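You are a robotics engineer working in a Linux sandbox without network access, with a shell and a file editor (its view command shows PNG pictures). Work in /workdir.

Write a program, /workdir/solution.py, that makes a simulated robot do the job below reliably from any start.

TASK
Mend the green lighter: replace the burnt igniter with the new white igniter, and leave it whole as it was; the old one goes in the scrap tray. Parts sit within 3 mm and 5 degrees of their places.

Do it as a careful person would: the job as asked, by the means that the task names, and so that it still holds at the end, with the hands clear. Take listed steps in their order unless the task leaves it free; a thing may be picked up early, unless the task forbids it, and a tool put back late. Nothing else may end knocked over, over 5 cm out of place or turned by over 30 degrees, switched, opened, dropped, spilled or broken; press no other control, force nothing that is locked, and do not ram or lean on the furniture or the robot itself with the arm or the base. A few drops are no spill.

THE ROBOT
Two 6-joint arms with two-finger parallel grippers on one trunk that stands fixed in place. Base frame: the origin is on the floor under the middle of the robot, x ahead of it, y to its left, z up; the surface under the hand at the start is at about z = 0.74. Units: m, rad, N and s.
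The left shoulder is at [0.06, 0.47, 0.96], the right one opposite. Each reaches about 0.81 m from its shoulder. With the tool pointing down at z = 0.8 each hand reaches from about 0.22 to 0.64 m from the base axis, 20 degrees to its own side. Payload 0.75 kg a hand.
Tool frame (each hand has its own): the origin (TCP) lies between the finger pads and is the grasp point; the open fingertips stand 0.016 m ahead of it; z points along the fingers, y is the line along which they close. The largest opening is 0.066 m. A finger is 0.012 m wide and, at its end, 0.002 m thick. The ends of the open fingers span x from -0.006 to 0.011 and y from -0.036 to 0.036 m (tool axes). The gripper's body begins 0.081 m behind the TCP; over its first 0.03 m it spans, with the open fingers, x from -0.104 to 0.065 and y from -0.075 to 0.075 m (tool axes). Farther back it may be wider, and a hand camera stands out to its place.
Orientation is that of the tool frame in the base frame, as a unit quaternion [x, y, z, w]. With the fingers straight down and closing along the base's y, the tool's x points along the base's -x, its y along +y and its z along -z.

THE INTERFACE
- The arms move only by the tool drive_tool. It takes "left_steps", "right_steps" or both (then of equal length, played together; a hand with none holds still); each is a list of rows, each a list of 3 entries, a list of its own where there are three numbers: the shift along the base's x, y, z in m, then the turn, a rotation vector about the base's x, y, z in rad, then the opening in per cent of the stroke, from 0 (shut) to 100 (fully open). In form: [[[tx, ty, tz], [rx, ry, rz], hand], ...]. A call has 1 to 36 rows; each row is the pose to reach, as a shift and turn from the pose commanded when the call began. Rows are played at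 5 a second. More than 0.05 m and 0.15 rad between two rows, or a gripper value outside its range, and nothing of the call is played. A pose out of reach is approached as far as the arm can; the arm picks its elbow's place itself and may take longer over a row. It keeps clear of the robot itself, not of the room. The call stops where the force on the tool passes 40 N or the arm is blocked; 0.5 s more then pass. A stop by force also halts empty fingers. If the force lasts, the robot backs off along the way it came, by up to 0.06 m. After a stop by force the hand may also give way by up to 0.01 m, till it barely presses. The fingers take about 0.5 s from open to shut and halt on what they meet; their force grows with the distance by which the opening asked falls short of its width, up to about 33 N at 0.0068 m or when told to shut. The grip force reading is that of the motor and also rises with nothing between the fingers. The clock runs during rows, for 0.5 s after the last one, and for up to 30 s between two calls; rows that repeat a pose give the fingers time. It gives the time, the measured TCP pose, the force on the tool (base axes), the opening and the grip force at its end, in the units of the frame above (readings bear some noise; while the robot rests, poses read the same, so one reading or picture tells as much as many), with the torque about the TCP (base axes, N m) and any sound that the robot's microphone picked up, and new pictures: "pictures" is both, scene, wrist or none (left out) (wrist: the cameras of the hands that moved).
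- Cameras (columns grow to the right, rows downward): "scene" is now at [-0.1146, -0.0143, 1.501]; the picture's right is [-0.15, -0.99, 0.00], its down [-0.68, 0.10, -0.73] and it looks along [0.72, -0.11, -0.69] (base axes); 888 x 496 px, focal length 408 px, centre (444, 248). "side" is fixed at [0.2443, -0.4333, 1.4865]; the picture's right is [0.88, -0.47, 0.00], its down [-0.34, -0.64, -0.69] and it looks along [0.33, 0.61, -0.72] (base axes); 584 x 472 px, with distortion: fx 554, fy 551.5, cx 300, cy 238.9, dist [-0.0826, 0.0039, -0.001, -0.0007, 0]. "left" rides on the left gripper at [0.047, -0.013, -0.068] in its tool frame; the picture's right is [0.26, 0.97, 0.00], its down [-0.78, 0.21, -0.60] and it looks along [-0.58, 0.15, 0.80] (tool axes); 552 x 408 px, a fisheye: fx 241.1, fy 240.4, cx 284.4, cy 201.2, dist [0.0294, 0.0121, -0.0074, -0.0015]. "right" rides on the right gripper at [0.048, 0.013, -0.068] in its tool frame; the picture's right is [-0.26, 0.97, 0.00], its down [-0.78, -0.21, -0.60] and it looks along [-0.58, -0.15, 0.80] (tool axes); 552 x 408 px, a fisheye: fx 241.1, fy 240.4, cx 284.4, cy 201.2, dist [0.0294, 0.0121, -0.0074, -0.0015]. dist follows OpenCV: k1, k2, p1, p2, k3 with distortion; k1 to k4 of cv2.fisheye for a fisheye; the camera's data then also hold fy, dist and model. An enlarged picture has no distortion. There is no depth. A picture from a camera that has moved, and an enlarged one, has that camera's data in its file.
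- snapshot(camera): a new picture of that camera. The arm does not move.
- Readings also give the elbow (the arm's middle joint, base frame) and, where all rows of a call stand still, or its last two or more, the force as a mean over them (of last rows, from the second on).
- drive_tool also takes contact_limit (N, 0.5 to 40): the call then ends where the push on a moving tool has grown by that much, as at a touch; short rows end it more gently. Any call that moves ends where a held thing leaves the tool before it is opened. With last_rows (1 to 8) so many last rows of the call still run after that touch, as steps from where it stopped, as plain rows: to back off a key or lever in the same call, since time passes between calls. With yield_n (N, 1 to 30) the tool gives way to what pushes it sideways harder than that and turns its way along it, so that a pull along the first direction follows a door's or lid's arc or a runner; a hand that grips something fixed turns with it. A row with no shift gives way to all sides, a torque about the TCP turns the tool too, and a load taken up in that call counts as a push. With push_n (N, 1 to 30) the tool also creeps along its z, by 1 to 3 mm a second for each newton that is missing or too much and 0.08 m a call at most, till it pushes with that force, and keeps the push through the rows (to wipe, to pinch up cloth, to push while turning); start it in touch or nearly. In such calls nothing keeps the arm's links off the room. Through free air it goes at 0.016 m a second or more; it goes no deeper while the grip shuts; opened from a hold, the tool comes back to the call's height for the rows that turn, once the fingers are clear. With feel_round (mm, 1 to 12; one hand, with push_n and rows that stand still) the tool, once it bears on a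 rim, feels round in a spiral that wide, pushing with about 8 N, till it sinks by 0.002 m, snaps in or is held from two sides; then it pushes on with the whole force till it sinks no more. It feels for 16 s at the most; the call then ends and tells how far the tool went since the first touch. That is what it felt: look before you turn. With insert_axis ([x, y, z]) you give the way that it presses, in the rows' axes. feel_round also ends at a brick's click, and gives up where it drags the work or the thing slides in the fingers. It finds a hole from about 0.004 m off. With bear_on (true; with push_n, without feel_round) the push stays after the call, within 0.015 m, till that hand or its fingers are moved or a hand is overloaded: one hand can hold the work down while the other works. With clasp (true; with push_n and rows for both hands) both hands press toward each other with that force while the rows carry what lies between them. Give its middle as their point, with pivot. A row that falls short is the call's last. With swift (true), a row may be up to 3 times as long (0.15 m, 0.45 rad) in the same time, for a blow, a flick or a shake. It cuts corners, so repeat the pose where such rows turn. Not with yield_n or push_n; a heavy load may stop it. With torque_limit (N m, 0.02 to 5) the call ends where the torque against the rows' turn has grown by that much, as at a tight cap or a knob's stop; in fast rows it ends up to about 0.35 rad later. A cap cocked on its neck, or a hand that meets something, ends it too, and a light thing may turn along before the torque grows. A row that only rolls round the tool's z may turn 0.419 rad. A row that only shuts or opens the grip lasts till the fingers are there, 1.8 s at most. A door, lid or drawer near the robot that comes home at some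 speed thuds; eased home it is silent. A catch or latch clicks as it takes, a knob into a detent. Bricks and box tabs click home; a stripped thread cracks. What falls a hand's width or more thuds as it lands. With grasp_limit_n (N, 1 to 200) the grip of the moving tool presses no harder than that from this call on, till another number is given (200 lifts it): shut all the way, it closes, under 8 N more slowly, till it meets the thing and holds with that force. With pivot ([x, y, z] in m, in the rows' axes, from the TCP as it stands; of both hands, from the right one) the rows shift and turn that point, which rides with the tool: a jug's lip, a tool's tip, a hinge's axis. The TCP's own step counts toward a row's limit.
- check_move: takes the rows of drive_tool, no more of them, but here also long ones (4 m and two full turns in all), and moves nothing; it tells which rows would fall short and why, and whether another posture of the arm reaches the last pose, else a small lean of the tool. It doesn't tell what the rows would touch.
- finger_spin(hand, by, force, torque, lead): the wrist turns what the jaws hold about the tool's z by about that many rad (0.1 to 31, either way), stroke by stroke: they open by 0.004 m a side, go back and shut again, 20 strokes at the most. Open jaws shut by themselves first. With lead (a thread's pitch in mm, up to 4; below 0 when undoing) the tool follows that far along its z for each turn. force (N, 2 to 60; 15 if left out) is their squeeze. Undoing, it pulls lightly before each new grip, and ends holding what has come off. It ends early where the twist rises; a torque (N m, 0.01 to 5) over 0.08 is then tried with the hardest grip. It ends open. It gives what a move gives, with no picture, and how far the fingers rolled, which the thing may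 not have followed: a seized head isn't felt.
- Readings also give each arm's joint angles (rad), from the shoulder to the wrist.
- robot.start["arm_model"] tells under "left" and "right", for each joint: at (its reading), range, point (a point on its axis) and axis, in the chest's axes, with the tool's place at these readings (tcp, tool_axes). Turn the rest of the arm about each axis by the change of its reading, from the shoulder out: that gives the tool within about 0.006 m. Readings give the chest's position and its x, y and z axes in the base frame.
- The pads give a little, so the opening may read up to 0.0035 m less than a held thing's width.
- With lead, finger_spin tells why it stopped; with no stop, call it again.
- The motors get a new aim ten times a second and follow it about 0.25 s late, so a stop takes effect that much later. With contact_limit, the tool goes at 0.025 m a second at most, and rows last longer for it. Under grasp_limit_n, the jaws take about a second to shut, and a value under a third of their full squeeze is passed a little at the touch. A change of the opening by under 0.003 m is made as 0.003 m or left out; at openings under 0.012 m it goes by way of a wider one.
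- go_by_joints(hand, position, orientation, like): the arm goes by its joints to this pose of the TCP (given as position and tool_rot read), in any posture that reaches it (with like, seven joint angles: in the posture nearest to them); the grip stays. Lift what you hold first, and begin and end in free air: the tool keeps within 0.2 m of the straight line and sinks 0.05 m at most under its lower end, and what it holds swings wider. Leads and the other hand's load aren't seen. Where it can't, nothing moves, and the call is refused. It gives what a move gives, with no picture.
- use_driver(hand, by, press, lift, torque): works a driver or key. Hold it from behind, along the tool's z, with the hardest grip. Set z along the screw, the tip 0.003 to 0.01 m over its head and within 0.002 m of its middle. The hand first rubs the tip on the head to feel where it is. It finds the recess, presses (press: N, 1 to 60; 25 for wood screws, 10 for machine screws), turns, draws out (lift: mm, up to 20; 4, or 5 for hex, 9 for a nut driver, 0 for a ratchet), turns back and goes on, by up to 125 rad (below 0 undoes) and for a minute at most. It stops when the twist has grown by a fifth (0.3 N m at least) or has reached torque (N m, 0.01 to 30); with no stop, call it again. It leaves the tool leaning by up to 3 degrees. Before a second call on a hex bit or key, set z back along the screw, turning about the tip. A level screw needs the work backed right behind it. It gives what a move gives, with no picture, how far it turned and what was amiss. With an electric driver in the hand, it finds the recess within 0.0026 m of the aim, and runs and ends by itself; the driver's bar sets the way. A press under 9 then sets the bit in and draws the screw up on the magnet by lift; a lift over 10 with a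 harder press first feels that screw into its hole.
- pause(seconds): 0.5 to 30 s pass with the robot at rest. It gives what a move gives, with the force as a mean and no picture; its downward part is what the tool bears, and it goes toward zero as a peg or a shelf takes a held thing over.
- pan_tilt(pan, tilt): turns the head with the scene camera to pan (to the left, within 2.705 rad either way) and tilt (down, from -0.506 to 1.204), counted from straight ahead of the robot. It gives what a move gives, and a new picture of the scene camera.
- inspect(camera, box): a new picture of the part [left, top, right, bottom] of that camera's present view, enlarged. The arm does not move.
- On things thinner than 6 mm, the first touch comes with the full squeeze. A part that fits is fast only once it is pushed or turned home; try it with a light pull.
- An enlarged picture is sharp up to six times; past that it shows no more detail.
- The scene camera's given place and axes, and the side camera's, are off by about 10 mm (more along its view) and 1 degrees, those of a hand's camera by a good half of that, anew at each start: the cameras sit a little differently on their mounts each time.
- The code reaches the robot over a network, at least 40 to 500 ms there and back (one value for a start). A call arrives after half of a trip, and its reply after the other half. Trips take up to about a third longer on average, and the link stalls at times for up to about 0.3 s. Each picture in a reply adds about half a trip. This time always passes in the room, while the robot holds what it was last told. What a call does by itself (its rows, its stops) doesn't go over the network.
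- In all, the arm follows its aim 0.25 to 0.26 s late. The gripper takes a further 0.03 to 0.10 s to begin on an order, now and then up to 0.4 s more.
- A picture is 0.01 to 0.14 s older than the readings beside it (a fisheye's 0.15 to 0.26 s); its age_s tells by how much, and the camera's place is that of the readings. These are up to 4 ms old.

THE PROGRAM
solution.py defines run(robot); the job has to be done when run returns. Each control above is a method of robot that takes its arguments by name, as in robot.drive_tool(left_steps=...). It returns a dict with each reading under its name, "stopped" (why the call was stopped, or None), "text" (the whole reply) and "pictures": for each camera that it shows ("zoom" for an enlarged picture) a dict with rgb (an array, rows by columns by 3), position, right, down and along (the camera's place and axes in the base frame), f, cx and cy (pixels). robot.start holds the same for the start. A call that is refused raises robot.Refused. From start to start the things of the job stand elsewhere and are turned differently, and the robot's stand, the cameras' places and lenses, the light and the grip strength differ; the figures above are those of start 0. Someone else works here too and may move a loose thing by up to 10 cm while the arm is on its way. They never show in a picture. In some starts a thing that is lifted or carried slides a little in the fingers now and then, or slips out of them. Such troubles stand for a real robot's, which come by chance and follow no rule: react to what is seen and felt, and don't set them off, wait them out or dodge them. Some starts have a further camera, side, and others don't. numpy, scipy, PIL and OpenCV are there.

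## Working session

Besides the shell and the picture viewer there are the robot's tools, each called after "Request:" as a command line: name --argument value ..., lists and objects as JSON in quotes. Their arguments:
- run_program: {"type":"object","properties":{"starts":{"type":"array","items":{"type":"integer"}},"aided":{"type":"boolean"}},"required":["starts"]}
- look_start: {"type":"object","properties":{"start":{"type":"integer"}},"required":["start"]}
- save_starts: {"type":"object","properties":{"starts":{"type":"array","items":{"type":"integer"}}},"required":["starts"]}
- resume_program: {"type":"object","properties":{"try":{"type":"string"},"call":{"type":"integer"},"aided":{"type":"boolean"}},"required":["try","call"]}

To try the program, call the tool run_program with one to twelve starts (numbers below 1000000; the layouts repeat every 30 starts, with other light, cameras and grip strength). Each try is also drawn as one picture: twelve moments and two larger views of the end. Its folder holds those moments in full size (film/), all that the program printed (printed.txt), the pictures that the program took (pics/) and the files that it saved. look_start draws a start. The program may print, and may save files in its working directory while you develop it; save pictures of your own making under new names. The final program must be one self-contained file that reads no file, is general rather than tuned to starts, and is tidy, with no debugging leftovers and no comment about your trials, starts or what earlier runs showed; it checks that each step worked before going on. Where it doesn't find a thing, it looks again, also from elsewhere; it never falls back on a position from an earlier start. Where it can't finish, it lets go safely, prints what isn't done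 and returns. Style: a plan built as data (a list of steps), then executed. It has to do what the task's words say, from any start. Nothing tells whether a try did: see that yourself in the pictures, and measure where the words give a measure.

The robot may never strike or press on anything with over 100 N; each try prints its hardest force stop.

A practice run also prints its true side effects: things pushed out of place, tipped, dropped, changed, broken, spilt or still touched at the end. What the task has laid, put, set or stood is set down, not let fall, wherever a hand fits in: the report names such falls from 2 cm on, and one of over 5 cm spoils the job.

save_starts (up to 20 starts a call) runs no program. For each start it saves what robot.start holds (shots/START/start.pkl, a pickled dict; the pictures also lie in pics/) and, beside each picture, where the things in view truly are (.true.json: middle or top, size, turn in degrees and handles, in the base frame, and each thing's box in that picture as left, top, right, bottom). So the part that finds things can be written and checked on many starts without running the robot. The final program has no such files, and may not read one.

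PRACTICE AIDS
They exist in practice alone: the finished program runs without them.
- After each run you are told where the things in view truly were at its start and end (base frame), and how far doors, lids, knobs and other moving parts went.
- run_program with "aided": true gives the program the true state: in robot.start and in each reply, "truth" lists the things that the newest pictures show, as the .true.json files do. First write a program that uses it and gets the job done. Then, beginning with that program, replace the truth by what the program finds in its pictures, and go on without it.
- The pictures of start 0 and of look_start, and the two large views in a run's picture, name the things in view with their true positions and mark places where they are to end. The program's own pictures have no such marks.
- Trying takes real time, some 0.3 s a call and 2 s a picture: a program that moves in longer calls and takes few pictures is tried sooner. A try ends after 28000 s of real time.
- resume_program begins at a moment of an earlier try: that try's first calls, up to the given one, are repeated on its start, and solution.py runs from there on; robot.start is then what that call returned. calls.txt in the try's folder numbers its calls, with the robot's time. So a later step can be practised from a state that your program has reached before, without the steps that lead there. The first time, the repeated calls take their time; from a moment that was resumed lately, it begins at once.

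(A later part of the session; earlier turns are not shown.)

```bash
cd /workdir && wc -l src/*.py && cat src/f_job.py | head -520
```

```text
  122 src/a_geo.py
  167 src/b_pic.py
   68 src/c_shapes.py
  153 src/d_arm.py
  153 src/e_est.py
  613 src/f_job.py
 1276 total


# ---------------------------------------------------------------- the job

# Where the fingertips take a thing, in its frame; how thick it is there; how far the jaws open for it. In mm.
Grip = namedtuple("Grip", "point width opening")
OVER_BARREL, BARREL_GRIP = Grip((BARREL_X, -44, BARREL_TOP + 6), 0, 5), Grip((BARREL_X, -44, 7), 10, 25)
IGNITER_GRIP, IGNITER_SEAT = Grip((0, 0, 8), 10.7, 22), at(6.0, 63.5, 9)
HEADING, LEAN = {"left": -90, "right": 90}, 24
REST = {"left": at(330, 340, 900, pointing(-90, LEAN)), "right": at(330, -300, 900, pointing(90, LEAN))}
HOVER, CRUISE_Z, MOST_EFFORT = 0.05, BOARD_Z + 0.034, 33
AIMS = [at(x, y, 0) for x, y in ((0, 0), (0, 0), (-0.7, 0), (0.7, 0), (0, -0.7), (0, 0.7))]


class Job:
    """The robot's skills. Each can be run again after a failure, and goes on from how things then lie."""

    def __init__(self, robot):
        self.link = Link(robot)
        self.left, self.right = self.arms = self.link.arms
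        self.board = Part("board", BOARD)
        self.tray = Part("scrap tray", TRAY)
        self.lighter = Part("lighter", COVER, Grip((-0.6, 52, 7), 48.5, 66))
        self.collar = Part("collar", COLLAR, Grip((0, 0, 8), 23.5, 41), 0, at(BARREL_X, COLLAR_ON, 0))
        self.cover = Part("cover", COVER, Grip((1.8, 22, 18.5), 50, 66), SEAM, Pose())
        self.trigger = Part("trigger", TRIGGER, Grip((2.45, 31, 16.5), 29.8, 41), 6, Pose())
        self.burnt = Part("burnt igniter", BURNT, IGNITER_GRIP, 0, IGNITER_SEAT)
        self.new = Part("new igniter", NEW, IGNITER_GRIP, 0, IGNITER_SEAT, NEW_FROM_AFAR)
        self.parts = [self.board, self.tray, self.lighter, self.collar, self.cover, self.trigger, self.burnt, self.new]
        self.tracker = Tracker(self.arms, self.parts)
        for part in (self.collar, self.cover, self.trigger, self.burnt):
            self.seat(part)
        self.bench, self.home, self.grips = None, None, {}

    # ------------------------------------------------------------ seeing

    def floor(self, point):
        """The height of the surface under a point."""
        for part, half, z in ((self.tray, (0.042, 0.047), BOARD_Z + TRAY_FLOOR), (self.board, (0.13, 0.32), BOARD_Z)):
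            if part.frame and np.all(np.abs(part.pose.inv()(point)[:2]) < half):
                return z
        return TABLE_Z

    def floor_under(self, part, pose):
        return BOARD_Z if part in (self.board, self.tray) else self.floor(pose(part.middle))

    def lay(self, part, pose, **doubt):
        self.tracker.lay(part, pose, self.floor_under(part, pose), **doubt)

    def seat(self, part):
        part.frame, part.bearer = part.seat, self.lighter

    def lose(self, part):
        part.fallen = True
        self.lay(part, part.pose)

    def snapshot(self, arm):
        return Picture(self.link.call("snapshot", camera=arm.hand)["pictures"][arm.hand])

    def view(self, arm, picture, part):
        """The picture without the fingers, other parts in them, and the case's edges next to the collar's."""
        picture.pose = arm.pose @ arm.mount
        bodies = [other.body for other in self.parts if other.bearer is arm and other is not part]
        if part is self.collar:
            bodies.append(self.lighter.pose(points_of(COVER)))
        return picture.without(*self.left.fingers, *self.right.fingers, *bodies)

    def refit(self, arm, picture, part):
        """Corrects the pose of a part that is about where it is thought to be; says whether it is."""
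        view = self.view(arm, picture, part)
        for shift, reach, least in ((0.0015, 4, 0.7), (0.004, 11, 0.6), (0.008, 24, 0.6)):
            self.tracker.loosen(part, shift)
            if self.tracker.fit(arm, view, part, reach, least):
                return True
        return False

    def look(self, arm, *parts):
        picture = self.snapshot(arm)
        for part in parts:
            if not self.refit(arm, picture, part):
                raise Trouble(f"the {part.name} isn't where it should be")
        self.tracker.fit(arm, self.view(arm, picture, self.board), self.board, 6, 0.6)

    def seek(self, picture, part, centre, radius, height=0.0):
        """Where the part lies in a picture, `height` above the surface; or None."""
        shape = part.shape if picture.fisheye else part.from_afar or part.shape
        floor, pose = self.floor_under(part, Pose(centre - part.middle)), None
        turn = np.radians(40 if part in (self.collar, self.tray) else 90)  # these two are nearly square
        for _ in range(2):
            score, pose = picture.seek(shape, np.r_[centre[:2], floor + height - part.foot], radius, turn)
            if floor == self.floor_under(part, pose):
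                break
            floor = self.floor_under(part, pose)
        self.score = score
        return pose if score > 0.45 else None

    def alone_in(self, picture, part):
        """The picture without the other known things that could be taken for this part."""
        others = [other for other in self.parts[2:] if other is not part and other.frame and not other.bearer]
        return picture if part is self.collar else picture.without(*(other.body for other in others))

    def find(self, arm, part):
        """Seeks a lying part all round its last place, a fallen one also on the other things; says if it was found."""
        picture, before = self.snapshot(arm), part.pose
        self.tracker.fit(arm, self.view(arm, picture, self.board), self.board, 11, 0.6)
        view = self.view(arm, picture, part)
        for sight, height in [(self.alone_in(view, part), 0.0)] + [(view, 0.011)] * part.fallen:
            pose = self.seek(sight, part, before(part.middle), 0.125, height)
            if pose:
                self.tracker.lay(part, pose, pose.p[2] + part.foot)
                if part is self.tray or self.refit(arm, picture, part):
                    return True
                self.lay(part, before)
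        return False

    def search(self, parts, centre, radius):
        """Seeks lying parts with the head's camera."""
        for arm in self.arms[::-1]:
            self.rest(arm)
        for pan in (0.0, 0.4, -0.4):
            picture = Picture(self.link.call("pan_tilt", pan=pan, tilt=0.85)["pictures"]["scene"])
            for part in list(parts):
                pose = self.seek(picture, part, centre, radius)
                if pose:
                    self.lay(part, pose, shift=0.03, turn=0.04)
                    parts = [other for other in parts if other is not part]
            if not parts:
                return
        raise Trouble(f"the {parts[0].name} can't be found")

    def locate(self, arm, part):
        """Finds a lying part: from near by, from farther off, and at last with the head's camera."""
        side = 1 if arm is self.left else -1
        for attempt in range(2):
            for x, y, z in ((0, 35, 90), (-20, 60, 160), (-70, 0, 160), (-40, 130, 200)):
                arm.move(at(x, side * y, z, REST[arm.hand].R).shifted(part.pose(part.middle)),
                         None if arm in self.grips else STROKE)
                if self.find(arm, part):
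                    return
            if attempt == 0:
                self.search([part], part.pose(part.middle), 0.2)
        raise Trouble(f"the {part.name} can't be made out")

    # ------------------------------------------------------------ handling

    def load(self, arm):
        return next((part for part in self.parts if part.bearer is arm), None)

    def rest(self, arm):
        if np.linalg.norm(arm.pose.p - REST[arm.hand].p) > 0.04:
            arm.move(REST[arm.hand])

    def alone(self, hand):
        """This hand's arm, once the other is out of its way."""
        arm, other = self.arms if hand == "left" else self.arms[::-1]
        self.rest(other)
        return arm

    def grasp(self, arm, part, grip):
        """The fingertips' pose for a grip, in the part's frame: the usual one, or else one within reach."""
        for lean in (LEAN, 35, 12, 0):
            pose = at(*grip.point, pointing(HEADING[arm.hand], lean))
            if all(arm.joints_for((part.pose @ pose).raised(z), arm.q) is not None for z in (0, HOVER)):
                return pose
        raise Trouble(f"the {part.name} is out of reach")

    def holds(self, arm):
        return arm in self.grips and abs(arm.width - self.grips[arm].width * MM) < 3 * MM

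    def descend(self, arm, part, grasp):
        """Lowers the open fingertips round a part, over again till they are true; says whether they got there."""
        for _ in range(4):
            for height in (0.013, 0.004, 0.0):
                arm.move((part.pose @ grasp).raised(height), free=height > 0.01 or not part.fallen)
            self.look(arm, part.bearer or part)
            miss = part.pose.inv()(arm.pose.p) - grasp.p
            if np.all(np.abs(miss) < np.array([1.8, 2.5, 1.2]) * MM) or miss[2] > 5 * MM:
                break
        return np.linalg.norm(miss) < 5 * MM

    def approach(self, arm, part, grip):
        """Brings the open fingertips to a grip, off centre if something is in the way of one of them."""
        grasp, play = self.grasp(arm, part, grip), (grip.opening - grip.width) / 2 - 2.5
        for height in (HOVER, 0.026):
            arm.move((part.pose @ grasp).raised(height), grip.opening * MM)
            self.look(arm, part.bearer or part)
        if not any(self.descend(arm, part, at(x, 0, 0) @ grasp) for x in (0, -play, play)):
            raise Trouble(f"the {arm.hand} hand doesn't get to the {part.name}")

    def take(self, arm, part):
        self.approach(arm, part, part.grip)
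        arm.jaws(0.0)
        self.grips[arm] = part.grip
        if not self.holds(arm):
            raise Trouble(f"the {part.name} isn't between the jaws")

    def carry(self, arm, pose, free=True):
        """Brings the part in the hand to this pose, in legs short enough for the arm not to sag."""
        part = self.load(arm)
        start, twist = part.pose, part.pose.twist_to(pose)
        for share in np.linspace(0, 1, int(np.linalg.norm(twist[:3]) / 0.1) + 2)[1:]:
            arm.move(start.nudged(share * twist) @ part.frame.inv(), free=free)
            if not self.holds(arm):
                raise Trouble(f"the {part.name} slipped out of the fingers")

    def cruising(self, part, pose):
        return pose.raised(CRUISE_Z - part.foot - pose.p[2])

    def lift(self, arm):
        part = self.load(arm)
        start = part.pose
        if start.p[2] + part.foot < CRUISE_Z - 0.012:
            for height in (0.004, 0.012):
                self.carry(arm, start.raised(height), free=False)
            self.carry(arm, self.cruising(part, start))

    def make_room(self, part):
        """Slides the lighter, by its barrel, away from a part that lies against it; says whether it had to."""
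        lighter = self.lighter
        x, y, _ = lighter.pose.inv()(part.pose(np.array(part.grip.point) * MM))
        away = np.array([-x, np.clip(y, -0.15, 0.12) - y, 0])
        gap = cKDTree(lighter.body[:, :2]).query(part.body[:, :2])[0].min()
        if gap > 0.008 or np.linalg.norm(away) < 0.022:
            return False
        arm, shift = self.alone("right"), 0.045 * lighter.pose.R @ unit(away)
        self.locate(arm, lighter)
        self.approach(arm, lighter, BARREL_GRIP)
        arm.jaws(0.0)
        arm.move(arm.pose.shifted(shift), free=False)
        self.lay(lighter, lighter.pose.shifted(shift))
        self.let_go(arm, BARREL_GRIP.opening)
        return True

    def pick(self, arm, part):
        if part.bearer is not arm:
            self.locate(arm, part.bearer or part)
            if not part.bearer and part is not self.lighter and self.make_room(part):
                self.locate(self.alone(arm.hand), part)
            self.take(arm, part)
            self.tracker.hold(part, arm)
            self.look(arm, part)
        self.lift(arm)

    def let_go(self, arm, opening):
        """Opens the jaws and rises from what they held."""
        self.grips.pop(arm, None)
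        arm.jaws(opening * MM)
        start = arm.pose
        arm.move(start.raised(0.012), free=False)
        for _ in range(3):
            arm.move(start.raised(max(0.02, CRUISE_Z + 0.008 - start.p[2])))
            if arm.pose.p[2] > CRUISE_Z:
                break

    def lower(self, arm, place):
        """Sets the part in the hand down flat at a place, and lets go."""
        part = self.load(arm)
        pose = Pose.flat(*place.p[:2], self.floor_under(part, place) - part.foot, place.yaw)
        for height in (0.014, 0.005):
            self.carry(arm, pose.raised(height))
        for depth in (0.0015, 0.004, 0.007):
            self.carry(arm, pose.raised(-depth), free=False)
            if part.pose.p[2] > pose.p[2] - depth + 0.0012:
                break
        self.lay(part, part.pose)
        self.let_go(arm, part.grip.opening)

    def free_place(self, part):
        """A place for the part near the bench: clear of all else and of the robot's body, and well within reach."""
        if part is self.lighter:
            return self.bench
        others = [other for other in self.parts if other is not part and not other.held]
        taken = cKDTree(np.vstack([other.body[:, :2] for other in others]))
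        outline, side = points_of(part.shape) - part.middle, 1 if part.bearer is self.left else -1
        spots = [(x, side * y, 0) for x in np.arange(0.37, 0.52, 0.005) for y in np.arange(0.05, 0.35, 0.01)]
        room = lambda spot: min(taken.query((outline + spot)[:, :2])[0].min(), 0.024)
        stretch = lambda spot: max(np.linalg.norm((spot - part.bearer.chain.points[0])[:2]), 0.45)
        merit = lambda spot: room(spot) - 0.1 * stretch(spot) - 0.01 * spot[0] - 0.003 * abs(spot[1])
        return Pose(max(spots, key=merit) - part.middle)

    def set_down(self, arm, place):
        part = self.load(arm)
        self.carry(arm, self.cruising(part, place))
        self.look(arm, part)
        self.lower(arm, place)

    def bring(self, arm, goal, place):
        """Carries the part in the hand to over a place on another thing, and finds that thing anew."""
        self.carry(arm, self.cruising(self.load(arm), goal.pose @ place))
        if not self.find(arm, goal):
            self.locate(arm, goal)

    def strain(self, sense, sound):
        """The right hand pushes the collar along the barrel ever harder, and the left holds against it."""
        start, axis = self.collar_y(), sense * self.lighter.pose.R[:, 1]
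        for force in range(4, 46, 2):
            self.left.push(-force * axis - 3 * UP)
            self.right.push(force * axis - 3 * UP)
            moved = sense * (self.collar_y() - start)
            if self.link.heard(sound) or moved > 20 or max(self.left.effort, self.right.effort) > MOST_EFFORT:
                break
        self.force = force
        self.left.push(np.zeros(3))
        self.look(self.left, self.lighter)

    def on_barrel(self, y):
        """The collar's pose on the barrel: it hangs loose there, and has to be lifted onto the case's neck."""
        return self.lighter.pose @ at(BARREL_X, y, np.interp(y, (-100, -55, -37), (0.7, 1.7, 2.7)))

    def slide_collar(self, places):
        for y in places:
            self.carry(self.right, self.on_barrel(y), free=y < -50)

    def collar_y(self):
        """How far along the lighter the collar sits, in mm."""
        return self.lighter.pose.inv()(self.collar.pose.p)[1] / MM

    def thread_collar(self):
        """Finds the loose collar, and slips it over the barrel's tip again if it has come off."""
        arm, collar, y = self.alone("right"), self.collar, BARREL_TIP - 25
        for _ in range(3):
            self.locate(arm, self.lighter)
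            self.locate(arm, collar)
            if np.linalg.norm(collar.pose.p - self.on_barrel(max(self.collar_y(), BARREL_TIP)).p) < 7 * MM:
                return
            self.pick(arm, collar)
            self.carry(arm, self.cruising(collar, self.on_barrel(y)))
            self.look(arm, collar)
            self.carry(arm, self.on_barrel(y).raised(0.01))
            self.slide_collar([y, y + 15, y + 30, COLLAR_OFF])
            self.lay(collar, collar.pose)
            self.let_go(arm, collar.grip.opening)
        raise Trouble("the collar doesn't go over the barrel")

    def hold_by_both_ends(self):
        left, right = self.arms
        if not self.collar.bearer:
            self.thread_collar()
        self.locate(self.alone("left"), self.lighter)
        self.take(left, self.lighter)
        right.move(self.lighter.pose @ at(BARREL_X, -35, 65, REST["right"].R))
        self.look(right, self.lighter)
        self.take(right, self.collar)
        self.tracker.hold(self.lighter, left)
        self.tracker.hold(self.collar, right)
        self.look(left, self.lighter)

    def release_both_ends(self):
        for arm, part in ((self.right, self.collar), (self.left, self.lighter)):
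            self.lay(part, part.pose)
            self.let_go(arm, part.grip.opening)

    def regroup(self):
        """After a failure: sets down what the hands hold, and takes them clear of the work."""
        if self.collar.held:
            self.release_both_ends()
        for arm in self.arms[::-1]:
            part = self.load(arm)
            if part and self.holds(arm):
                self.lift(arm)
                place = self.free_place(part)
                self.carry(arm, self.cruising(part, place))
                self.lower(arm, place)
            else:
                if part:
                    self.lose(part)
                if arm in self.grips or arm.pose.p[2] < CRUISE_Z:
                    self.let_go(arm, min(66, arm.width / MM + 12))

    # ------------------------------------------------------------ the steps

    def survey(self):
        """Finds the things, and how the hand cameras and the arms' readings are off."""
        things = [self.board, self.tray, self.lighter, self.new]
        self.search(things, np.array([0.48, 0.05, 0]), 0.35)
        for part in things[1:]:
            part.attach(self.board, part.pose)
        for hand, side in (("right", -1), ("left", 1)):
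            arm = self.alone(hand)
            for offset, reach in (((-0.12, 0.18 * side, 0.19), 48), ((-0.10, 0.12 * side, 0.11), 24)):
                arm.move(Pose(self.board.pose.p + offset, REST[hand].R), STROKE)
                picture = self.snapshot(arm)
                arm.mount = find_mount(picture, hand, arm.width) or arm.mount
                if not self.tracker.fit(arm, self.view(arm, picture, self.board), self.board, reach, 0.5):
                    raise Trouble("the board can't be made out")
            if arm.mount is MOUNT[hand]:
                raise Trouble(f"the {hand} camera doesn't show the fingers")
        for part in things[1:]:
            self.lay(part, part.pose, shift=0.01)
        edge = self.board.body[:, 0].min()
        self.bench = Pose.flat(min(0.36, edge - 0.065), -0.04, TABLE_Z, 0)

    def fetch_lighter(self):
        arm = self.alone("left")
        self.locate(arm, self.lighter)
        self.take(arm, self.lighter)
        self.home = self.home or self.lighter.pose
        self.tracker.hold(self.lighter, arm)
        self.look(arm, self.lighter)
        self.lift(arm)
        self.set_down(arm, self.bench)
        self.look(arm, self.lighter)
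        self.lighter.shape = COVER + BARREL

    def pull_collar(self):
        if not self.link.heard("pop"):
            self.seat(self.collar)
        self.hold_by_both_ends()
        if not self.link.heard("pop"):
            self.strain(-1, "pop")
        if not self.link.heard("pop") and self.collar_y() > COLLAR_ON - 15:
            raise Trouble("the collar doesn't come off")
        self.slide_collar([y for y in (-70, -100, COLLAR_OFF) if y < self.collar_y()])
        self.release_both_ends()
        if self.collar_y() > COLLAR_OFF + 15:
            raise Trouble("the collar doesn't slide along the barrel")

    def pull_cover(self, loose):
        """The right fingertips press on the barrel and the left hand pulls up, ever harder, till the cover is loose."""
        self.right.move(self.right.pose.raised(-0.006), free=False)
        self.right.push(-10 * UP)
        for force in range(4, 22, 2):
            if self.right.effort < MOST_EFFORT - 3:
                self.right.push(-min(6 + 1.6 * force, 27) * UP)
            if not self.pins_barrel():
                break
            self.left.push(force * UP)
            self.force = force
            if loose():
                return
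        self.left.relax()

    def pins_barrel(self):
        return abs(self.right.pose.p[2] - self.lighter.pose.p[2] - BARREL_TOP * MM) < 5 * MM

    def pry_cover(self):
        left, right, cover = self.alone("left"), self.right, self.cover
        if cover.bearer is not self.lighter:
            return
        self.locate(left, self.lighter)
        self.take(left, cover)
        self.approach(right, self.lighter, OVER_BARREL)
        in_hand, height = left.pose.inv() @ cover.pose, left.pose.p[2]
        loose = lambda: self.link.heard("pop") or self.pins_barrel() and left.pose.p[2] > height + 0.025
        trouble = attempt(self.pull_cover, loose)
        if not loose():
            raise Trouble(trouble or "the cover doesn't come off")
        cover.attach(left, left.pose @ in_hand)
        self.tracker.hold(cover, left)
        self.lighter.shape = SHELL + BARREL
        self.carry(left, self.cruising(cover, self.lighter.pose))
        self.let_go(right, OVER_BARREL.opening)

    def put_aside(self, hand, name):
        arm, part = self.alone(hand), getattr(self, name)
        self.pick(arm, part)
        self.set_down(arm, self.free_place(part))
        self.look(arm, part)

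    def scrap(self, hand, name):
        arm, part = self.alone(hand), getattr(self, name)
        self.pick(arm, part)
        self.bring(arm, self.tray, Pose())
        self.set_down(arm, self.tray.pose)
        self.look(arm, part)
        self.locate(arm, self.tray)
        if self.floor_under(part, part.pose) != self.floor(self.tray.pose.p):
            raise Trouble(f"the {part.name} isn't in the tray")

    def insert(self, arm, part, entry, slack, aside=None):
        """Lowers the part in the hand into its seat and lets go.

        The seat begins `entry` mm above its place, and the part is in when it seems less than `slack` mm
        above it. A part that would hide the lighter is held `aside` for the look.
        """
        seat = lambda: self.lighter.pose @ part.seat
        miss = lambda goal: goal.inv()(part.pose(part.middle)) - part.middle
        sights = [part] if aside else [part, self.lighter]
        for aim in AIMS:
            over = lambda height: seat() @ aim @ at(0, 0, height)
            self.carry(arm, self.cruising(part, seat() @ aside if aside else seat()))
            self.look(arm, part, self.lighter)
            if aside:
                self.carry(arm, self.cruising(part, seat()))
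            self.carry(arm, over(entry + 11))
            self.look(arm, *sights)
            for _ in range(5):
                self.carry(arm, over(entry + 2))
                if np.linalg.norm(miss(over(0))[:2]) < 0.8 * MM:
                    break
                self.carry(arm, over(entry + 7))
            self.carry(arm, over(-1.5), free=False)
            self.tracker.loosen(part, 0.006)
            self.look(arm, *sights)
            self.miss = miss(seat()), seat().inv() @ part.pose
            if self.link.heard("snap") or np.all(np.abs(miss(seat())) < np.array([1.6, 1.6, slack]) * MM):
                self.seat(part)
                return self.let_go(arm, part.grip.opening)
            self.lift(arm)
        raise Trouble(f"the {part.name} doesn't go into its seat")

    def fit(self, hand, name, entry, slack):
        arm, part = self.alone(hand), getattr(self, name)
        self.pick(arm, part)
        self.bring(arm, self.lighter, part.seat)
        self.insert(arm, part, entry, slack)
        picture = self.snapshot(arm)
        self.tracker.lay(part, part.pose, part.pose.p[2] + part.foot)
        seen = self.refit(arm, picture, self.lighter) and self.refit(arm, picture, part)
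        off = (self.lighter.pose @ part.seat).inv() @ part.pose
        self.off = off
        if not seen or np.linalg.norm(off.p) > 2.5 * MM or off.angle > np.radians(4):
            self.lose(part)
            raise Trouble(f"the {part.name} doesn't lie in its seat")
        self.seat(part)

    def close_cover(self):
        arm, cover = self.alone("left"), self.cover
        if not self.link.heard("snap"):
            if not cover.fallen:
```

```bash
cd /workdir && sed -n 520,613p src/f_job.py; cat src/d_arm.py
```

```text
            if not cover.fallen:
                self.locate(arm, self.lighter)
            self.pick(arm, cover)
            self.lighter.shape = SHELL + BARREL
            self.insert(arm, cover, 9, 2.6, at(62, 25, 0))
        self.seat(cover)
        self.lighter.shape = COVER + BARREL
        if not self.link.heard("snap"):
            self.press_cover(arm)

    def press_cover(self, arm):
        top = lambda: self.lighter.pose @ at(-2, 60, HEIGHT, pointing(HEADING[arm.hand], 0))
        arm.move(top().raised(0.025), 0.016)
        self.look(arm, self.lighter)
        for height in (0.008, 0.003):
            arm.move(top().raised(height))
        arm.move(top(), free=False)
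        for force in range(4, 26, 2):
            arm.push(-force * UP)
            if self.link.heard("snap"):
                break
        self.force = force
        self.let_go(arm, 16)
        if not self.link.heard("snap"):
            raise Trouble("the cover doesn't snap shut")

    def push_collar(self):
        if not self.link.heard("snap"):
            self.hold_by_both_ends()
            self.slide_collar([y for y in (-80, -55, -48, -42, -37, -33) if y > self.collar_y()])
            if not self.link.heard("snap"):
                self.strain(1, "snap")
            self.release_both_ends()
        if not self.link.heard("snap"):
            raise Trouble("the collar doesn't snap on")
        self.seat(self.collar)
        self.lighter.shape = COVER

    def return_lighter(self):
        arm = self.alone("left")
        self.pick(arm, self.lighter)
        self.set_down(arm, self.home)
        self.look(arm, self.lighter)
        off = self.home.inv() @ self.lighter.pose
        if np.linalg.norm(off.p) > 0.01 or off.angle > np.radians(5):
            raise Trouble("the lighter isn't back in its place")

    def withdraw(self):
        for arm in self.arms:
            self.rest(arm)


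# Each step: what it does, the skill, and the skill's arguments.
PLAN = [
    ("find the things", Job.survey),
    ("lay the lighter where both hands reach it", Job.fetch_lighter),
    ("pull the collar off the case", Job.pull_collar),
    ("pry the cover off", Job.pry_cover),
    ("put the cover aside", Job.put_aside, "left", "cover"),
    ("take the trigger out", Job.put_aside, "right", "trigger"),
    ("put the burnt igniter in the scrap tray", Job.scrap, "right", "burnt"),
    ("fit the new igniter", Job.fit, "left", "new", 4, 2.3),
    ("fit the trigger", Job.fit, "right", "trigger", 6, 4.5),
    ("close the cover", Job.close_cover),
    ("push the collar home", Job.push_collar),
    ("put the lighter back", Job.return_lighter),
    ("take the hands clear", Job.withdraw),
]
ATTEMPTS = 6


def attempt(action, *arguments):
    """Runs an action; gives what went wrong, or None."""
    try:
        action(*arguments)
    except Trouble as trouble:
        return str(trouble)


def run(robot):
    job = Job(robot)
    for number, (title, skill, *arguments) in enumerate(PLAN):
        job.link.sounds.clear()
        for _ in range(ATTEMPTS):
            trouble = attempt(skill, job, *arguments)
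            if not trouble:
                break
            print(f"Trouble at '{title}': {trouble}.")
            any(not attempt(job.regroup) for _ in range(3))
        else:
            attempt(job.withdraw)
            print("Not done:", "; ".join(step[0] for step in PLAN[number:]))
            return
    print("The lighter is mended.")


# ---------------------------------------------------------------- the arms

class Arm:
    """One arm, steered joint by joint.

    Each joint comes to rest off its command by a part due to its load and a part due to friction
    against its last motion. Both are learnt from where the moves end, and added to the next commands.
    """
    COMPLIANCE = np.array([1 / 150, 1 / 200, 1 / 400, 0, 0, 0])
    LEAST_STEP = np.array([0.6, 0.5, 1.5, 1, 1, 1]) / 1000
    SCATTER = np.array([0.9, 1.6, 3, 4, 3.5, 4]) / 1000
    FRICTION = np.array([2.2, 22, 5, 0.5, 0.5, 0.5]) / 1000
    FRICTION_DOUBT = np.array([0.7, 5, 2, 1, 1, 1]) / 1000
    LOAD_DOUBT = np.array([10, 15, 10, 40, 20, 40]) / 1000
    LOAD_DRIFT = np.array([8, 20, 20, 80, 30, 80]) / 1000

    def __init__(self, link, hand):
        self.link, self.hand = link, hand
        self.chain = Chain(link.reply["arm_model"][hand], np.array(link.reply["chest position"]))
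        self.error, self.mount = np.zeros(9), MOUNT[hand]
        self.read()
        self.opening = min(self.width, STROKE)
        self.lag = np.c_[np.zeros(6), self.FRICTION]
        self.restart()

    def read(self):
        reply, hand = self.link.reply, self.hand
        tcp = Pose(reply[hand + "_position"], Rotation.from_quat(reply[hand + "_tool_rot"]).as_matrix())
        q = np.array(reply[hand + "_joint angles"])[Chain.JOINTS]
        here, J = self.chain.forward(q)
        weight = np.array([80, 80, 80, 0.3, 0.3, 0.3])
        self.q = q + np.linalg.solve(J.T * weight @ J + np.eye(6), J.T * weight @ here.twist_to(tcp))
        self.width, self.effort = reply[hand + "_grip_width"], np.linalg.norm(reply[hand + "_contact_force"])

    def restart(self):
        """At the start and after a stop, the robot's command is the pose that it reads."""
        self.command, self.anchor = self.q.copy(), None
        self.doubt = np.c_[self.LOAD_DOUBT, self.FRICTION_DOUBT][..., None] ** 2 * np.eye(2)

    @property
    def pose(self):
        """The best estimate of where the fingertips truly are."""
        return (self.chain.forward(self.q + self.error[:6])[0] @ TIP).shifted(self.error[6:])

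    @property
    def fingers(self):
        """The fingers, cut into convex pieces."""
        pose, heights, pieces = self.pose, np.arange(0, 0.085, 0.012), []
        for side in (-1, 1):
            cuts = [finger_section(self.width, side, up, 0.6 * max(0, up - 0.035)) for up in heights]
            pieces += [pose(np.vstack(pair)) for pair in zip(cuts, cuts[1:])]
        return pieces

    def joints_for(self, pose, near):
        """The readings at which the fingertips have this pose; None if it is out of reach."""
        tcp = pose.shifted(-self.error[6:]) @ TIP.inv()
        q = self.chain.inverse(tcp, near + self.error[:6])
        solved = np.abs(self.chain.forward(q)[0].twist_to(tcp)).max() < 1e-4
        q = q - self.error[:6]
        return q if solved and np.all((self.chain.range[:, 0] + 0.05 < q) & (q < self.chain.range[:, 1] - 0.05)) else None

    def play(self, commands, opening=None, rest=1):
        """Runs through joint commands, and then stands still for `rest` rows."""
        self.opening = self.opening if opening is None else opening
        path = [self.command]
        for q in commands:
            gap = self.chain.forward(path[-1])[0].twist_to(self.chain.forward(q)[0])
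            n = int(max(np.linalg.norm(gap[:3]) / 0.04, np.linalg.norm(gap[3:]) / 0.125)) + 1
            path += list(np.linspace(path[-1], q, n + 1)[1:])
        path = path[1:] + path[-1:] * rest
        for first in range(0, len(path), 36):
            origin, part = self.chain.forward(self.command)[0], path[first:first + 36]
            twists = [origin.twist_to(self.chain.forward(q)[0]).round(4) for q in part]
            rows = [[twist[:3].tolist(), twist[3:].tolist(), 100 * self.opening / STROKE] for twist in twists]
            self.link.call("drive_tool", **{self.hand + "_steps": rows})
            self.command = self.chain.inverse(origin.nudged(twists[-1]), part[-1])

    def move(self, goal, opening=None, free=True):
        """Takes the fingertips to a pose in a straight line; `free` says that nothing is touched on the way."""
        start, q0 = self.pose, self.q
        twist = start.twist_to(goal)
        n = int(max(np.linalg.norm(twist[:3]) / 0.025, np.linalg.norm(twist[3:]) / 0.11)) + 1
        q, lead, heading, commands = q0, self.command - q0, np.zeros(6), []
        for i in range(1, n + 1):
            target = self.joints_for(start.nudged(twist * i / n), q)
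            if target is None:
                raise Trouble(f"the {self.hand} hand can't reach there")
            turns = np.abs(target - q) > self.LEAST_STEP
            heading = np.where(turns, np.sign(target - q), heading)
            lead = np.where(turns, self.lag[:, 0] + self.lag[:, 1] * heading, lead)
            q = np.where(turns, target, q)
            commands.append(q + lead)
        self.anchor = None
        self.play(commands, opening)
        self.doubt[:, 0, 0] += (self.LOAD_DRIFT * np.abs(self.q - q0).max()) ** 2 + (0.2 * self.SCATTER) ** 2
        if free:
            self._learn(heading)

    def _learn(self, heading):
        """One Kalman step for each joint that was moved."""
        terms = np.c_[heading != 0, heading]
        surprise = (self.command - self.q - (self.lag * terms).sum(1)) * terms[:, 0]
        self.doubt[:, 0, 0] += np.maximum(np.abs(surprise) - 4 * self.SCATTER, 0) ** 2
        spread = np.einsum("jab,jb->ja", self.doubt, terms)
        gain = spread / ((spread * terms).sum(1) + self.SCATTER ** 2)[:, None]
        self.lag += gain * surprise[:, None]
        self.doubt -= gain[:, :, None] * spread[:, None]

    def push(self, force):
        """The three big joints push this force, from the place where the pushing began."""
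        self.anchor = self.q if self.anchor is None else self.anchor
        torque = self.chain.forward(self.anchor)[1][:3].T @ force
        lead = self.lag[:, 0] + self.lag[:, 1] * np.clip(torque, -1, 1) + torque * self.COMPLIANCE
        self.play([np.where(self.COMPLIANCE > 0, self.anchor + lead, self.command)])

    def relax(self):
        if self.anchor is not None:
            self.anchor = None
            self.push(np.zeros(3))
            self.anchor = None

    def jaws(self, opening):
        self.relax()
        self.play([self.command], opening, rest=4)


class Link:
    """The robot, with its last readings and the sounds heard."""

    def __init__(self, robot):
        self.robot, self.reply, self.sounds = robot, robot.start, []
        self.arms = [Arm(self, hand) for hand in HANDS]

    def call(self, control, **arguments):
        try:
            reply = getattr(self.robot, control)(**arguments)
        except self.robot.Refused as refusal:
            raise Trouble(f"{control} was refused: {refusal}") from None
        self.sounds += [line for line in reply["text"].splitlines() if line.startswith("heard")]
        if "left_position" in reply:
            self.reply = reply
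            for arm in self.arms:
                arm.read()
        if reply["stopped"]:
            for arm in self.arms:
                arm.restart()
            raise Trouble(f"a move was stopped: {reply['stopped']}")
        return reply

    def heard(self, sound):
        return any(sound in line for line in self.sounds)
```

```bash
cd /workdir && cat src/a_geo.py src/b_pic.py
```

```text
"""Mends the green lighter: collar, cover and trigger off, igniter changed, all put back.

The joints are soft and their readings are off by degrees, so every move is aimed by the hand
cameras: outlines of the parts are fitted to the pictures, and one filter keeps track of the
parts and of the arms' errors. The job itself is the list PLAN at the end.
"""
import copy
from collections import namedtuple

import cv2
import numpy as np
from scipy.interpolate import CubicSpline
from scipy.linalg import block_diag
from scipy.ndimage import map_coordinates
from scipy.spatial import cKDTree
from scipy.spatial.transform import Rotation

MM = 0.001
UP = np.array([0.0, 0.0, 1.0])
HANDS = ("left", "right")


class Trouble(Exception):
    """Something didn't go as it should."""


# ---------------------------------------------------------------- geometry

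def rot(vector):
    return Rotation.from_rotvec(vector).as_matrix()


def rotvec(matrix):
    return Rotation.from_matrix(matrix).as_rotvec()


def unit(v):
    return v / (np.linalg.norm(v, axis=-1, keepdims=True) + 1e-12)


class Pose:
    """A rigid frame: origin p and axes R."""

    def __init__(self, p=(0, 0, 0), R=None):
        self.p = np.array(p, float)
        self.R = np.eye(3) if R is None else np.array(R, float)

    @staticmethod
    def flat(x, y, z, yaw):
        return Pose((x, y, z), rot(UP * yaw))

    def __matmul__(self, other):
        return Pose(self.p + self.R @ other.p, self.R @ other.R)

    def __call__(self, points):
        return np.asarray(points, float) @ self.R.T + self.p

    def inv(self):
        return Pose(-self.R.T @ self.p, self.R.T)

    def shifted(self, shift):
        return Pose(self.p + shift, self.R)

    def nudged(self, twist):
        return Pose(self.p + twist[:3], rot(twist[3:]) @ self.R)

    def twist_to(self, other):
        return np.r_[other.p - self.p, rotvec(other.R @ self.R.T)]

    def raised(self, height):
        return self.shifted(UP * height)

    @property
    def yaw(self):
        return np.arctan2(-self.R[0, 1], self.R[1, 1])

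    @property
    def angle(self):
        return np.linalg.norm(rotvec(self.R))


def at(x, y, z, R=None):
    """A pose given in mm."""
    return Pose(np.array([x, y, z]) * MM, R)


def pointing(heading, lean):
    """Tool axes: fingers down, camera on the side of `heading`, fingertips leaning that way; in degrees."""
    return Rotation.from_euler("ZYX", [heading, -lean, 180], degrees=True).as_matrix()


class Chain:
    """Kinematics of one arm, from the robot's own arm model."""
    JOINTS = [0, 1, 3, 4, 5, 6]

    def __init__(self, model, chest):
        self.rest = np.array(model["at"])[self.JOINTS]
        self.range = np.array(model["range"])[self.JOINTS]
        self.points = np.array(model["point"])[self.JOINTS] + chest
        self.axes = unit(np.array(model["axis"])[self.JOINTS])
        axes = Rotation.from_matrix(np.array(model["tool_axes"]).T).as_matrix()
        self.tool = Pose(np.array(model["tcp"]) + chest, axes)

    def forward(self, q):
        """The TCP's pose and its Jacobian."""
        link, axes, points = Pose(), [], []
        for point, axis, R in zip(self.points, self.axes, rot(self.axes * (q - self.rest)[:, None])):
            axes.append(link.R @ axis)
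            points.append(link(point))
            link = link @ Pose(point - R @ point, R)
        tcp = link @ self.tool
        return tcp, np.vstack([np.cross(axes, tcp.p - points).T, np.transpose(axes)])

    def inverse(self, tcp, q):
        for _ in range(50):
            here, J = self.forward(q)
            miss = here.twist_to(tcp)
            if np.abs(miss).max() < 1e-6:
                break
            step = np.linalg.solve(J.T @ J + 1e-6 * np.eye(6), J.T @ miss)
            q = q + step / max(1.0, np.abs(step).max() / 0.3)
        return q


# ---------------------------------------------------------------- pictures

def sample(image, uv):
    return map_coordinates(image, [uv[..., 1], uv[..., 0]], order=1, mode="nearest")


class Edges:
    """Edge points of a thing, in its own frame.

    Each point is a ring of candidates, of which the outermost one makes the outline from a given
    view. Seen from the camera, the picture's `channel` is higher to the left of the direction `along`.
    Faint edges are used where they show, but aren't missed where they don't.
    """

    def __init__(self, channel, rings, along, faint=False):
        self.channel, self.rings, self.along, self.faint = channel, rings, along, faint

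    def fainter(self):
        return Edges(self.channel, self.rings, self.along, True)

    @staticmethod
    def of_wall(channel, line, along, profile):
        """A wall over a line in the plane, with a profile of (inset, height); in mm."""
        inward = along[:, ::-1] * [-1, 1]
        inset, height = np.transpose(profile)
        xy = line[:, None] + inward[:, None] * inset[:, None]
        rings = np.concatenate([xy, np.broadcast_to(height[:, None], xy[..., :1].shape)], -1)
        return Edges(channel, rings * MM, np.c_[along, np.zeros(len(along))])

    @staticmethod
    def curved(channel, knots, profile, step):
        knots = np.array(knots, float)
        length = np.r_[0, np.cumsum(np.linalg.norm(np.diff(knots, axis=0), axis=1))]
        curve, places = CubicSpline(length, knots, bc_type="natural"), np.arange(step / 2, length[-1], step)
        return Edges.of_wall(channel, curve(places), unit(curve(places, 1)), profile)

    @staticmethod
    def straight(channel, corners, profile, step):
        line, along = [], []
        for a, b in zip(np.array(corners[:-1], float), np.array(corners[1:], float)):
            n = max(2, int(np.linalg.norm(b - a) / step))
            line += [a + (b - a) * (i + 1) / (n + 1) for i in range(n)]
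            along += [unit(b - a)] * n
        return Edges.of_wall(channel, np.array(line), np.array(along), profile)

    def outline(self, pose, eye):
        """The outline's points and directions, for a thing at `pose` seen from `eye`."""
        rings, along = pose(self.rings), self.along @ pose.R.T
        sight = unit(rings - eye)
        outward = np.cross(sight.mean(1), along)
        return rings[np.arange(len(rings)), np.einsum("nkc,nc->nk", sight, outward).argmax(1)], along


def points_of(shape):
    return np.vstack([edges.rings.reshape(-1, 3) for edges in shape])


class Picture:
    """One picture with its camera; `pose` may be replaced by a better one."""

    def __init__(self, data):
        axes = np.stack([data["right"], data["down"], data["along"]], 1)
        self.pose = Pose(data["position"], Rotation.from_matrix(axes).as_matrix())
        self.focal = np.array([data["f"], data.get("fy", data["f"])])
        self.centre = np.array([data["cx"], data["cy"]]) - 0.5
        self.fisheye = tuple(data["dist"]) if data.get("model") == "fisheye" else ()
        self.rgb = cv2.GaussianBlur(np.asarray(data["rgb"], np.float32), (0, 0), 0.7)
        self.clear = np.zeros(self.rgb.shape[:2], np.uint8)
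        self.clear[3:-3, 3:-3] = 1
        if self.fisheye:
            v, u = np.indices(self.clear.shape)
            self.clear[np.hypot(u - self.centre[0], v - self.centre[1]) > 1.09 * self.focal[0]] = 0
        r, g, b = self.rgb.transpose(2, 0, 1)
        light, green = r + g + b, (g - 0.6 * r - 0.4 * b) / 6
        self.channels = {
            "green": green,
            "red": -green,
            "brass": (r - b) / 12,
            "gleam": (r - b) / 12 + light / 50,
            "cool": (b - r) / (light + 30) / 0.02,
            "light": light / 25,
            "dark": -light / 25,
        }

    def _stretch(self, angle):
        return 1 + sum(k * angle ** (2 * i + 2) for i, k in enumerate(self.fisheye))

    def project(self, points):
        X = (np.asarray(points) - self.pose.p) @ self.pose.R
        if not self.fisheye:
            return X[..., :2] / np.maximum(X[..., 2:], 1e-3) * self.focal + self.centre
        radius = np.hypot(X[..., 0], X[..., 1]) + 1e-12
        angle = np.minimum(np.arctan2(radius, X[..., 2]), 1.5)
        return X[..., :2] * (angle * self._stretch(angle) / radius)[..., None] * self.focal + self.centre

    def without(self, *bodies):
        """The same picture, with what lies behind these bodies (sets of points) marked as hidden."""
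        view = copy.copy(self)
        view.clear = self.clear.copy()
        for points in bodies:
            hull = cv2.convexHull(np.round(self.project(points)).astype(np.int32))
            cv2.fillConvexPoly(view.clear, hull, 0)
            cv2.polylines(view.clear, [hull], True, 0, 4)
        return view

    def measure(self, edges, pose, reach):
        """Seeks the edges of a thing at `pose` within `reach` pixels.

        Gives, for each edge point in view: its place, the pixels per metre by which it would move
        across the edge, the pixels by which the picture's edge is off, and whether there is one.
        """
        points, along = edges.outline(pose, self.pose.p)
        uv = self.project(points)
        seen = sample(self.clear, uv) > 0
        points, along, uv = points[seen], along[seen], uv[seen]
        tangent = unit(self.project(points + 1e-4 * along) - uv)
        normal = tangent[:, ::-1] * [-1, 1]
        slope = np.stack([((self.project(points + 1e-5 * e) - uv) * normal).sum(1) / 1e-5 for e in np.eye(3)], 1)
        steps = np.arange(-reach - 1.5, reach + 1.51, 0.5)
        line = uv[:, None] + steps[:, None] * normal[:, None]
        profile = sum(sample(self.channels[edges.channel], line + k * tangent[:, None]) for k in (-1, 0, 1)) / 3
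        fall = (profile[:, :-4] - profile[:, 4:]) * sample(self.clear, line[:, 2:-2])
        n, best = np.arange(len(uv)), fall[:, 1:-1].argmax(1) + 1
        before, peak, after = fall[n, best - 1], fall[n, best], fall[n, best + 1]
        fine = np.clip(0.5 * (before - after) / np.minimum(before - 2 * peak + after, -1e-9), -1, 1)
        return points, slope, steps[best + 2] + 0.5 * fine, (peak > 1) & (peak >= np.maximum(before, after))

    def seek(self, shape, centre, radius, turn):
        """Where a thing lies flat within `radius` of `centre`, turned by up to `turn`: (score up to 1, pose).

        The picture is redrawn as seen from above, and the outline is slid and turned over it.
        """
        shape = [edges for edges in shape if not edges.faint]
        own = points_of(shape)
        middle = (own.min(0) + own.max(0)) / 2
        size = np.linalg.norm((own - middle)[:, :2], axis=1).max()
        centre = centre + UP * middle[2]
        cell = max(size / 45, 0.5 * np.linalg.norm(centre - self.pose.p) / self.focal[0], 0.8 * MM)
        half, span = int(1.3 * size / cell) + 2, int(radius / cell)
        steps = np.arange(-half - span, half + span + 1) * cell
        grid = centre + np.stack(np.meshgrid(steps, steps, [0.0], indexing="ij"), -1)[:, :, 0]
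        uv = self.project(grid)
        clear = np.float32(cv2.erode(sample(self.clear, uv), np.ones((3, 3))))
        slopes = {}
        for name in {edges.channel for edges in shape}:
            slope = np.stack(np.gradient(cv2.GaussianBlur(sample(self.channels[name], uv), (0, 0), 1.1)), -1)
            slopes[name] = np.float32(slope * clear[..., None] / np.sqrt((slope ** 2).sum(-1, keepdims=True) + 0.36))
        count, best = sum(len(edges.rings) for edges in shape), (-1.0, None)
        for yaw in np.linspace(-turn, turn, int(turn * size / cell) + 4):
            pose = Pose.flat(*centre, yaw) @ Pose(-middle)
            needed = np.zeros((2 * half + 1, 2 * half + 1), np.float32)
            stencils = {name: np.zeros((*needed.shape, 2), np.float32) for name in slopes}
            for edges in shape:
                points, along = edges.outline(pose, self.pose.p)
                sight = points - self.pose.p
                points = self.pose.p + sight * (centre[2] - self.pose.p[2]) / sight[:, 2:]
                i, j = np.clip(np.round((points - centre)[:, :2] / cell).astype(int) + half, 0, 2 * half).T
                np.add.at(stencils[edges.channel], (i, j), along[:, 1::-1] * [-1, 1] / count)
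                np.add.at(needed, (i, j), 1 / count)
            score = sum(cv2.matchTemplate(slopes[name], stencils[name], cv2.TM_CCORR) for name in slopes)
            score /= np.maximum(cv2.matchTemplate(clear, needed, cv2.TM_CCORR), 0.7)
            i, j = np.unravel_index(score.argmax(), score.shape)
            if score[i, j] > best[0]:
                best = (score[i, j], pose.shifted([(i - span) * cell, (j - span) * cell, 0]))
        return best
```

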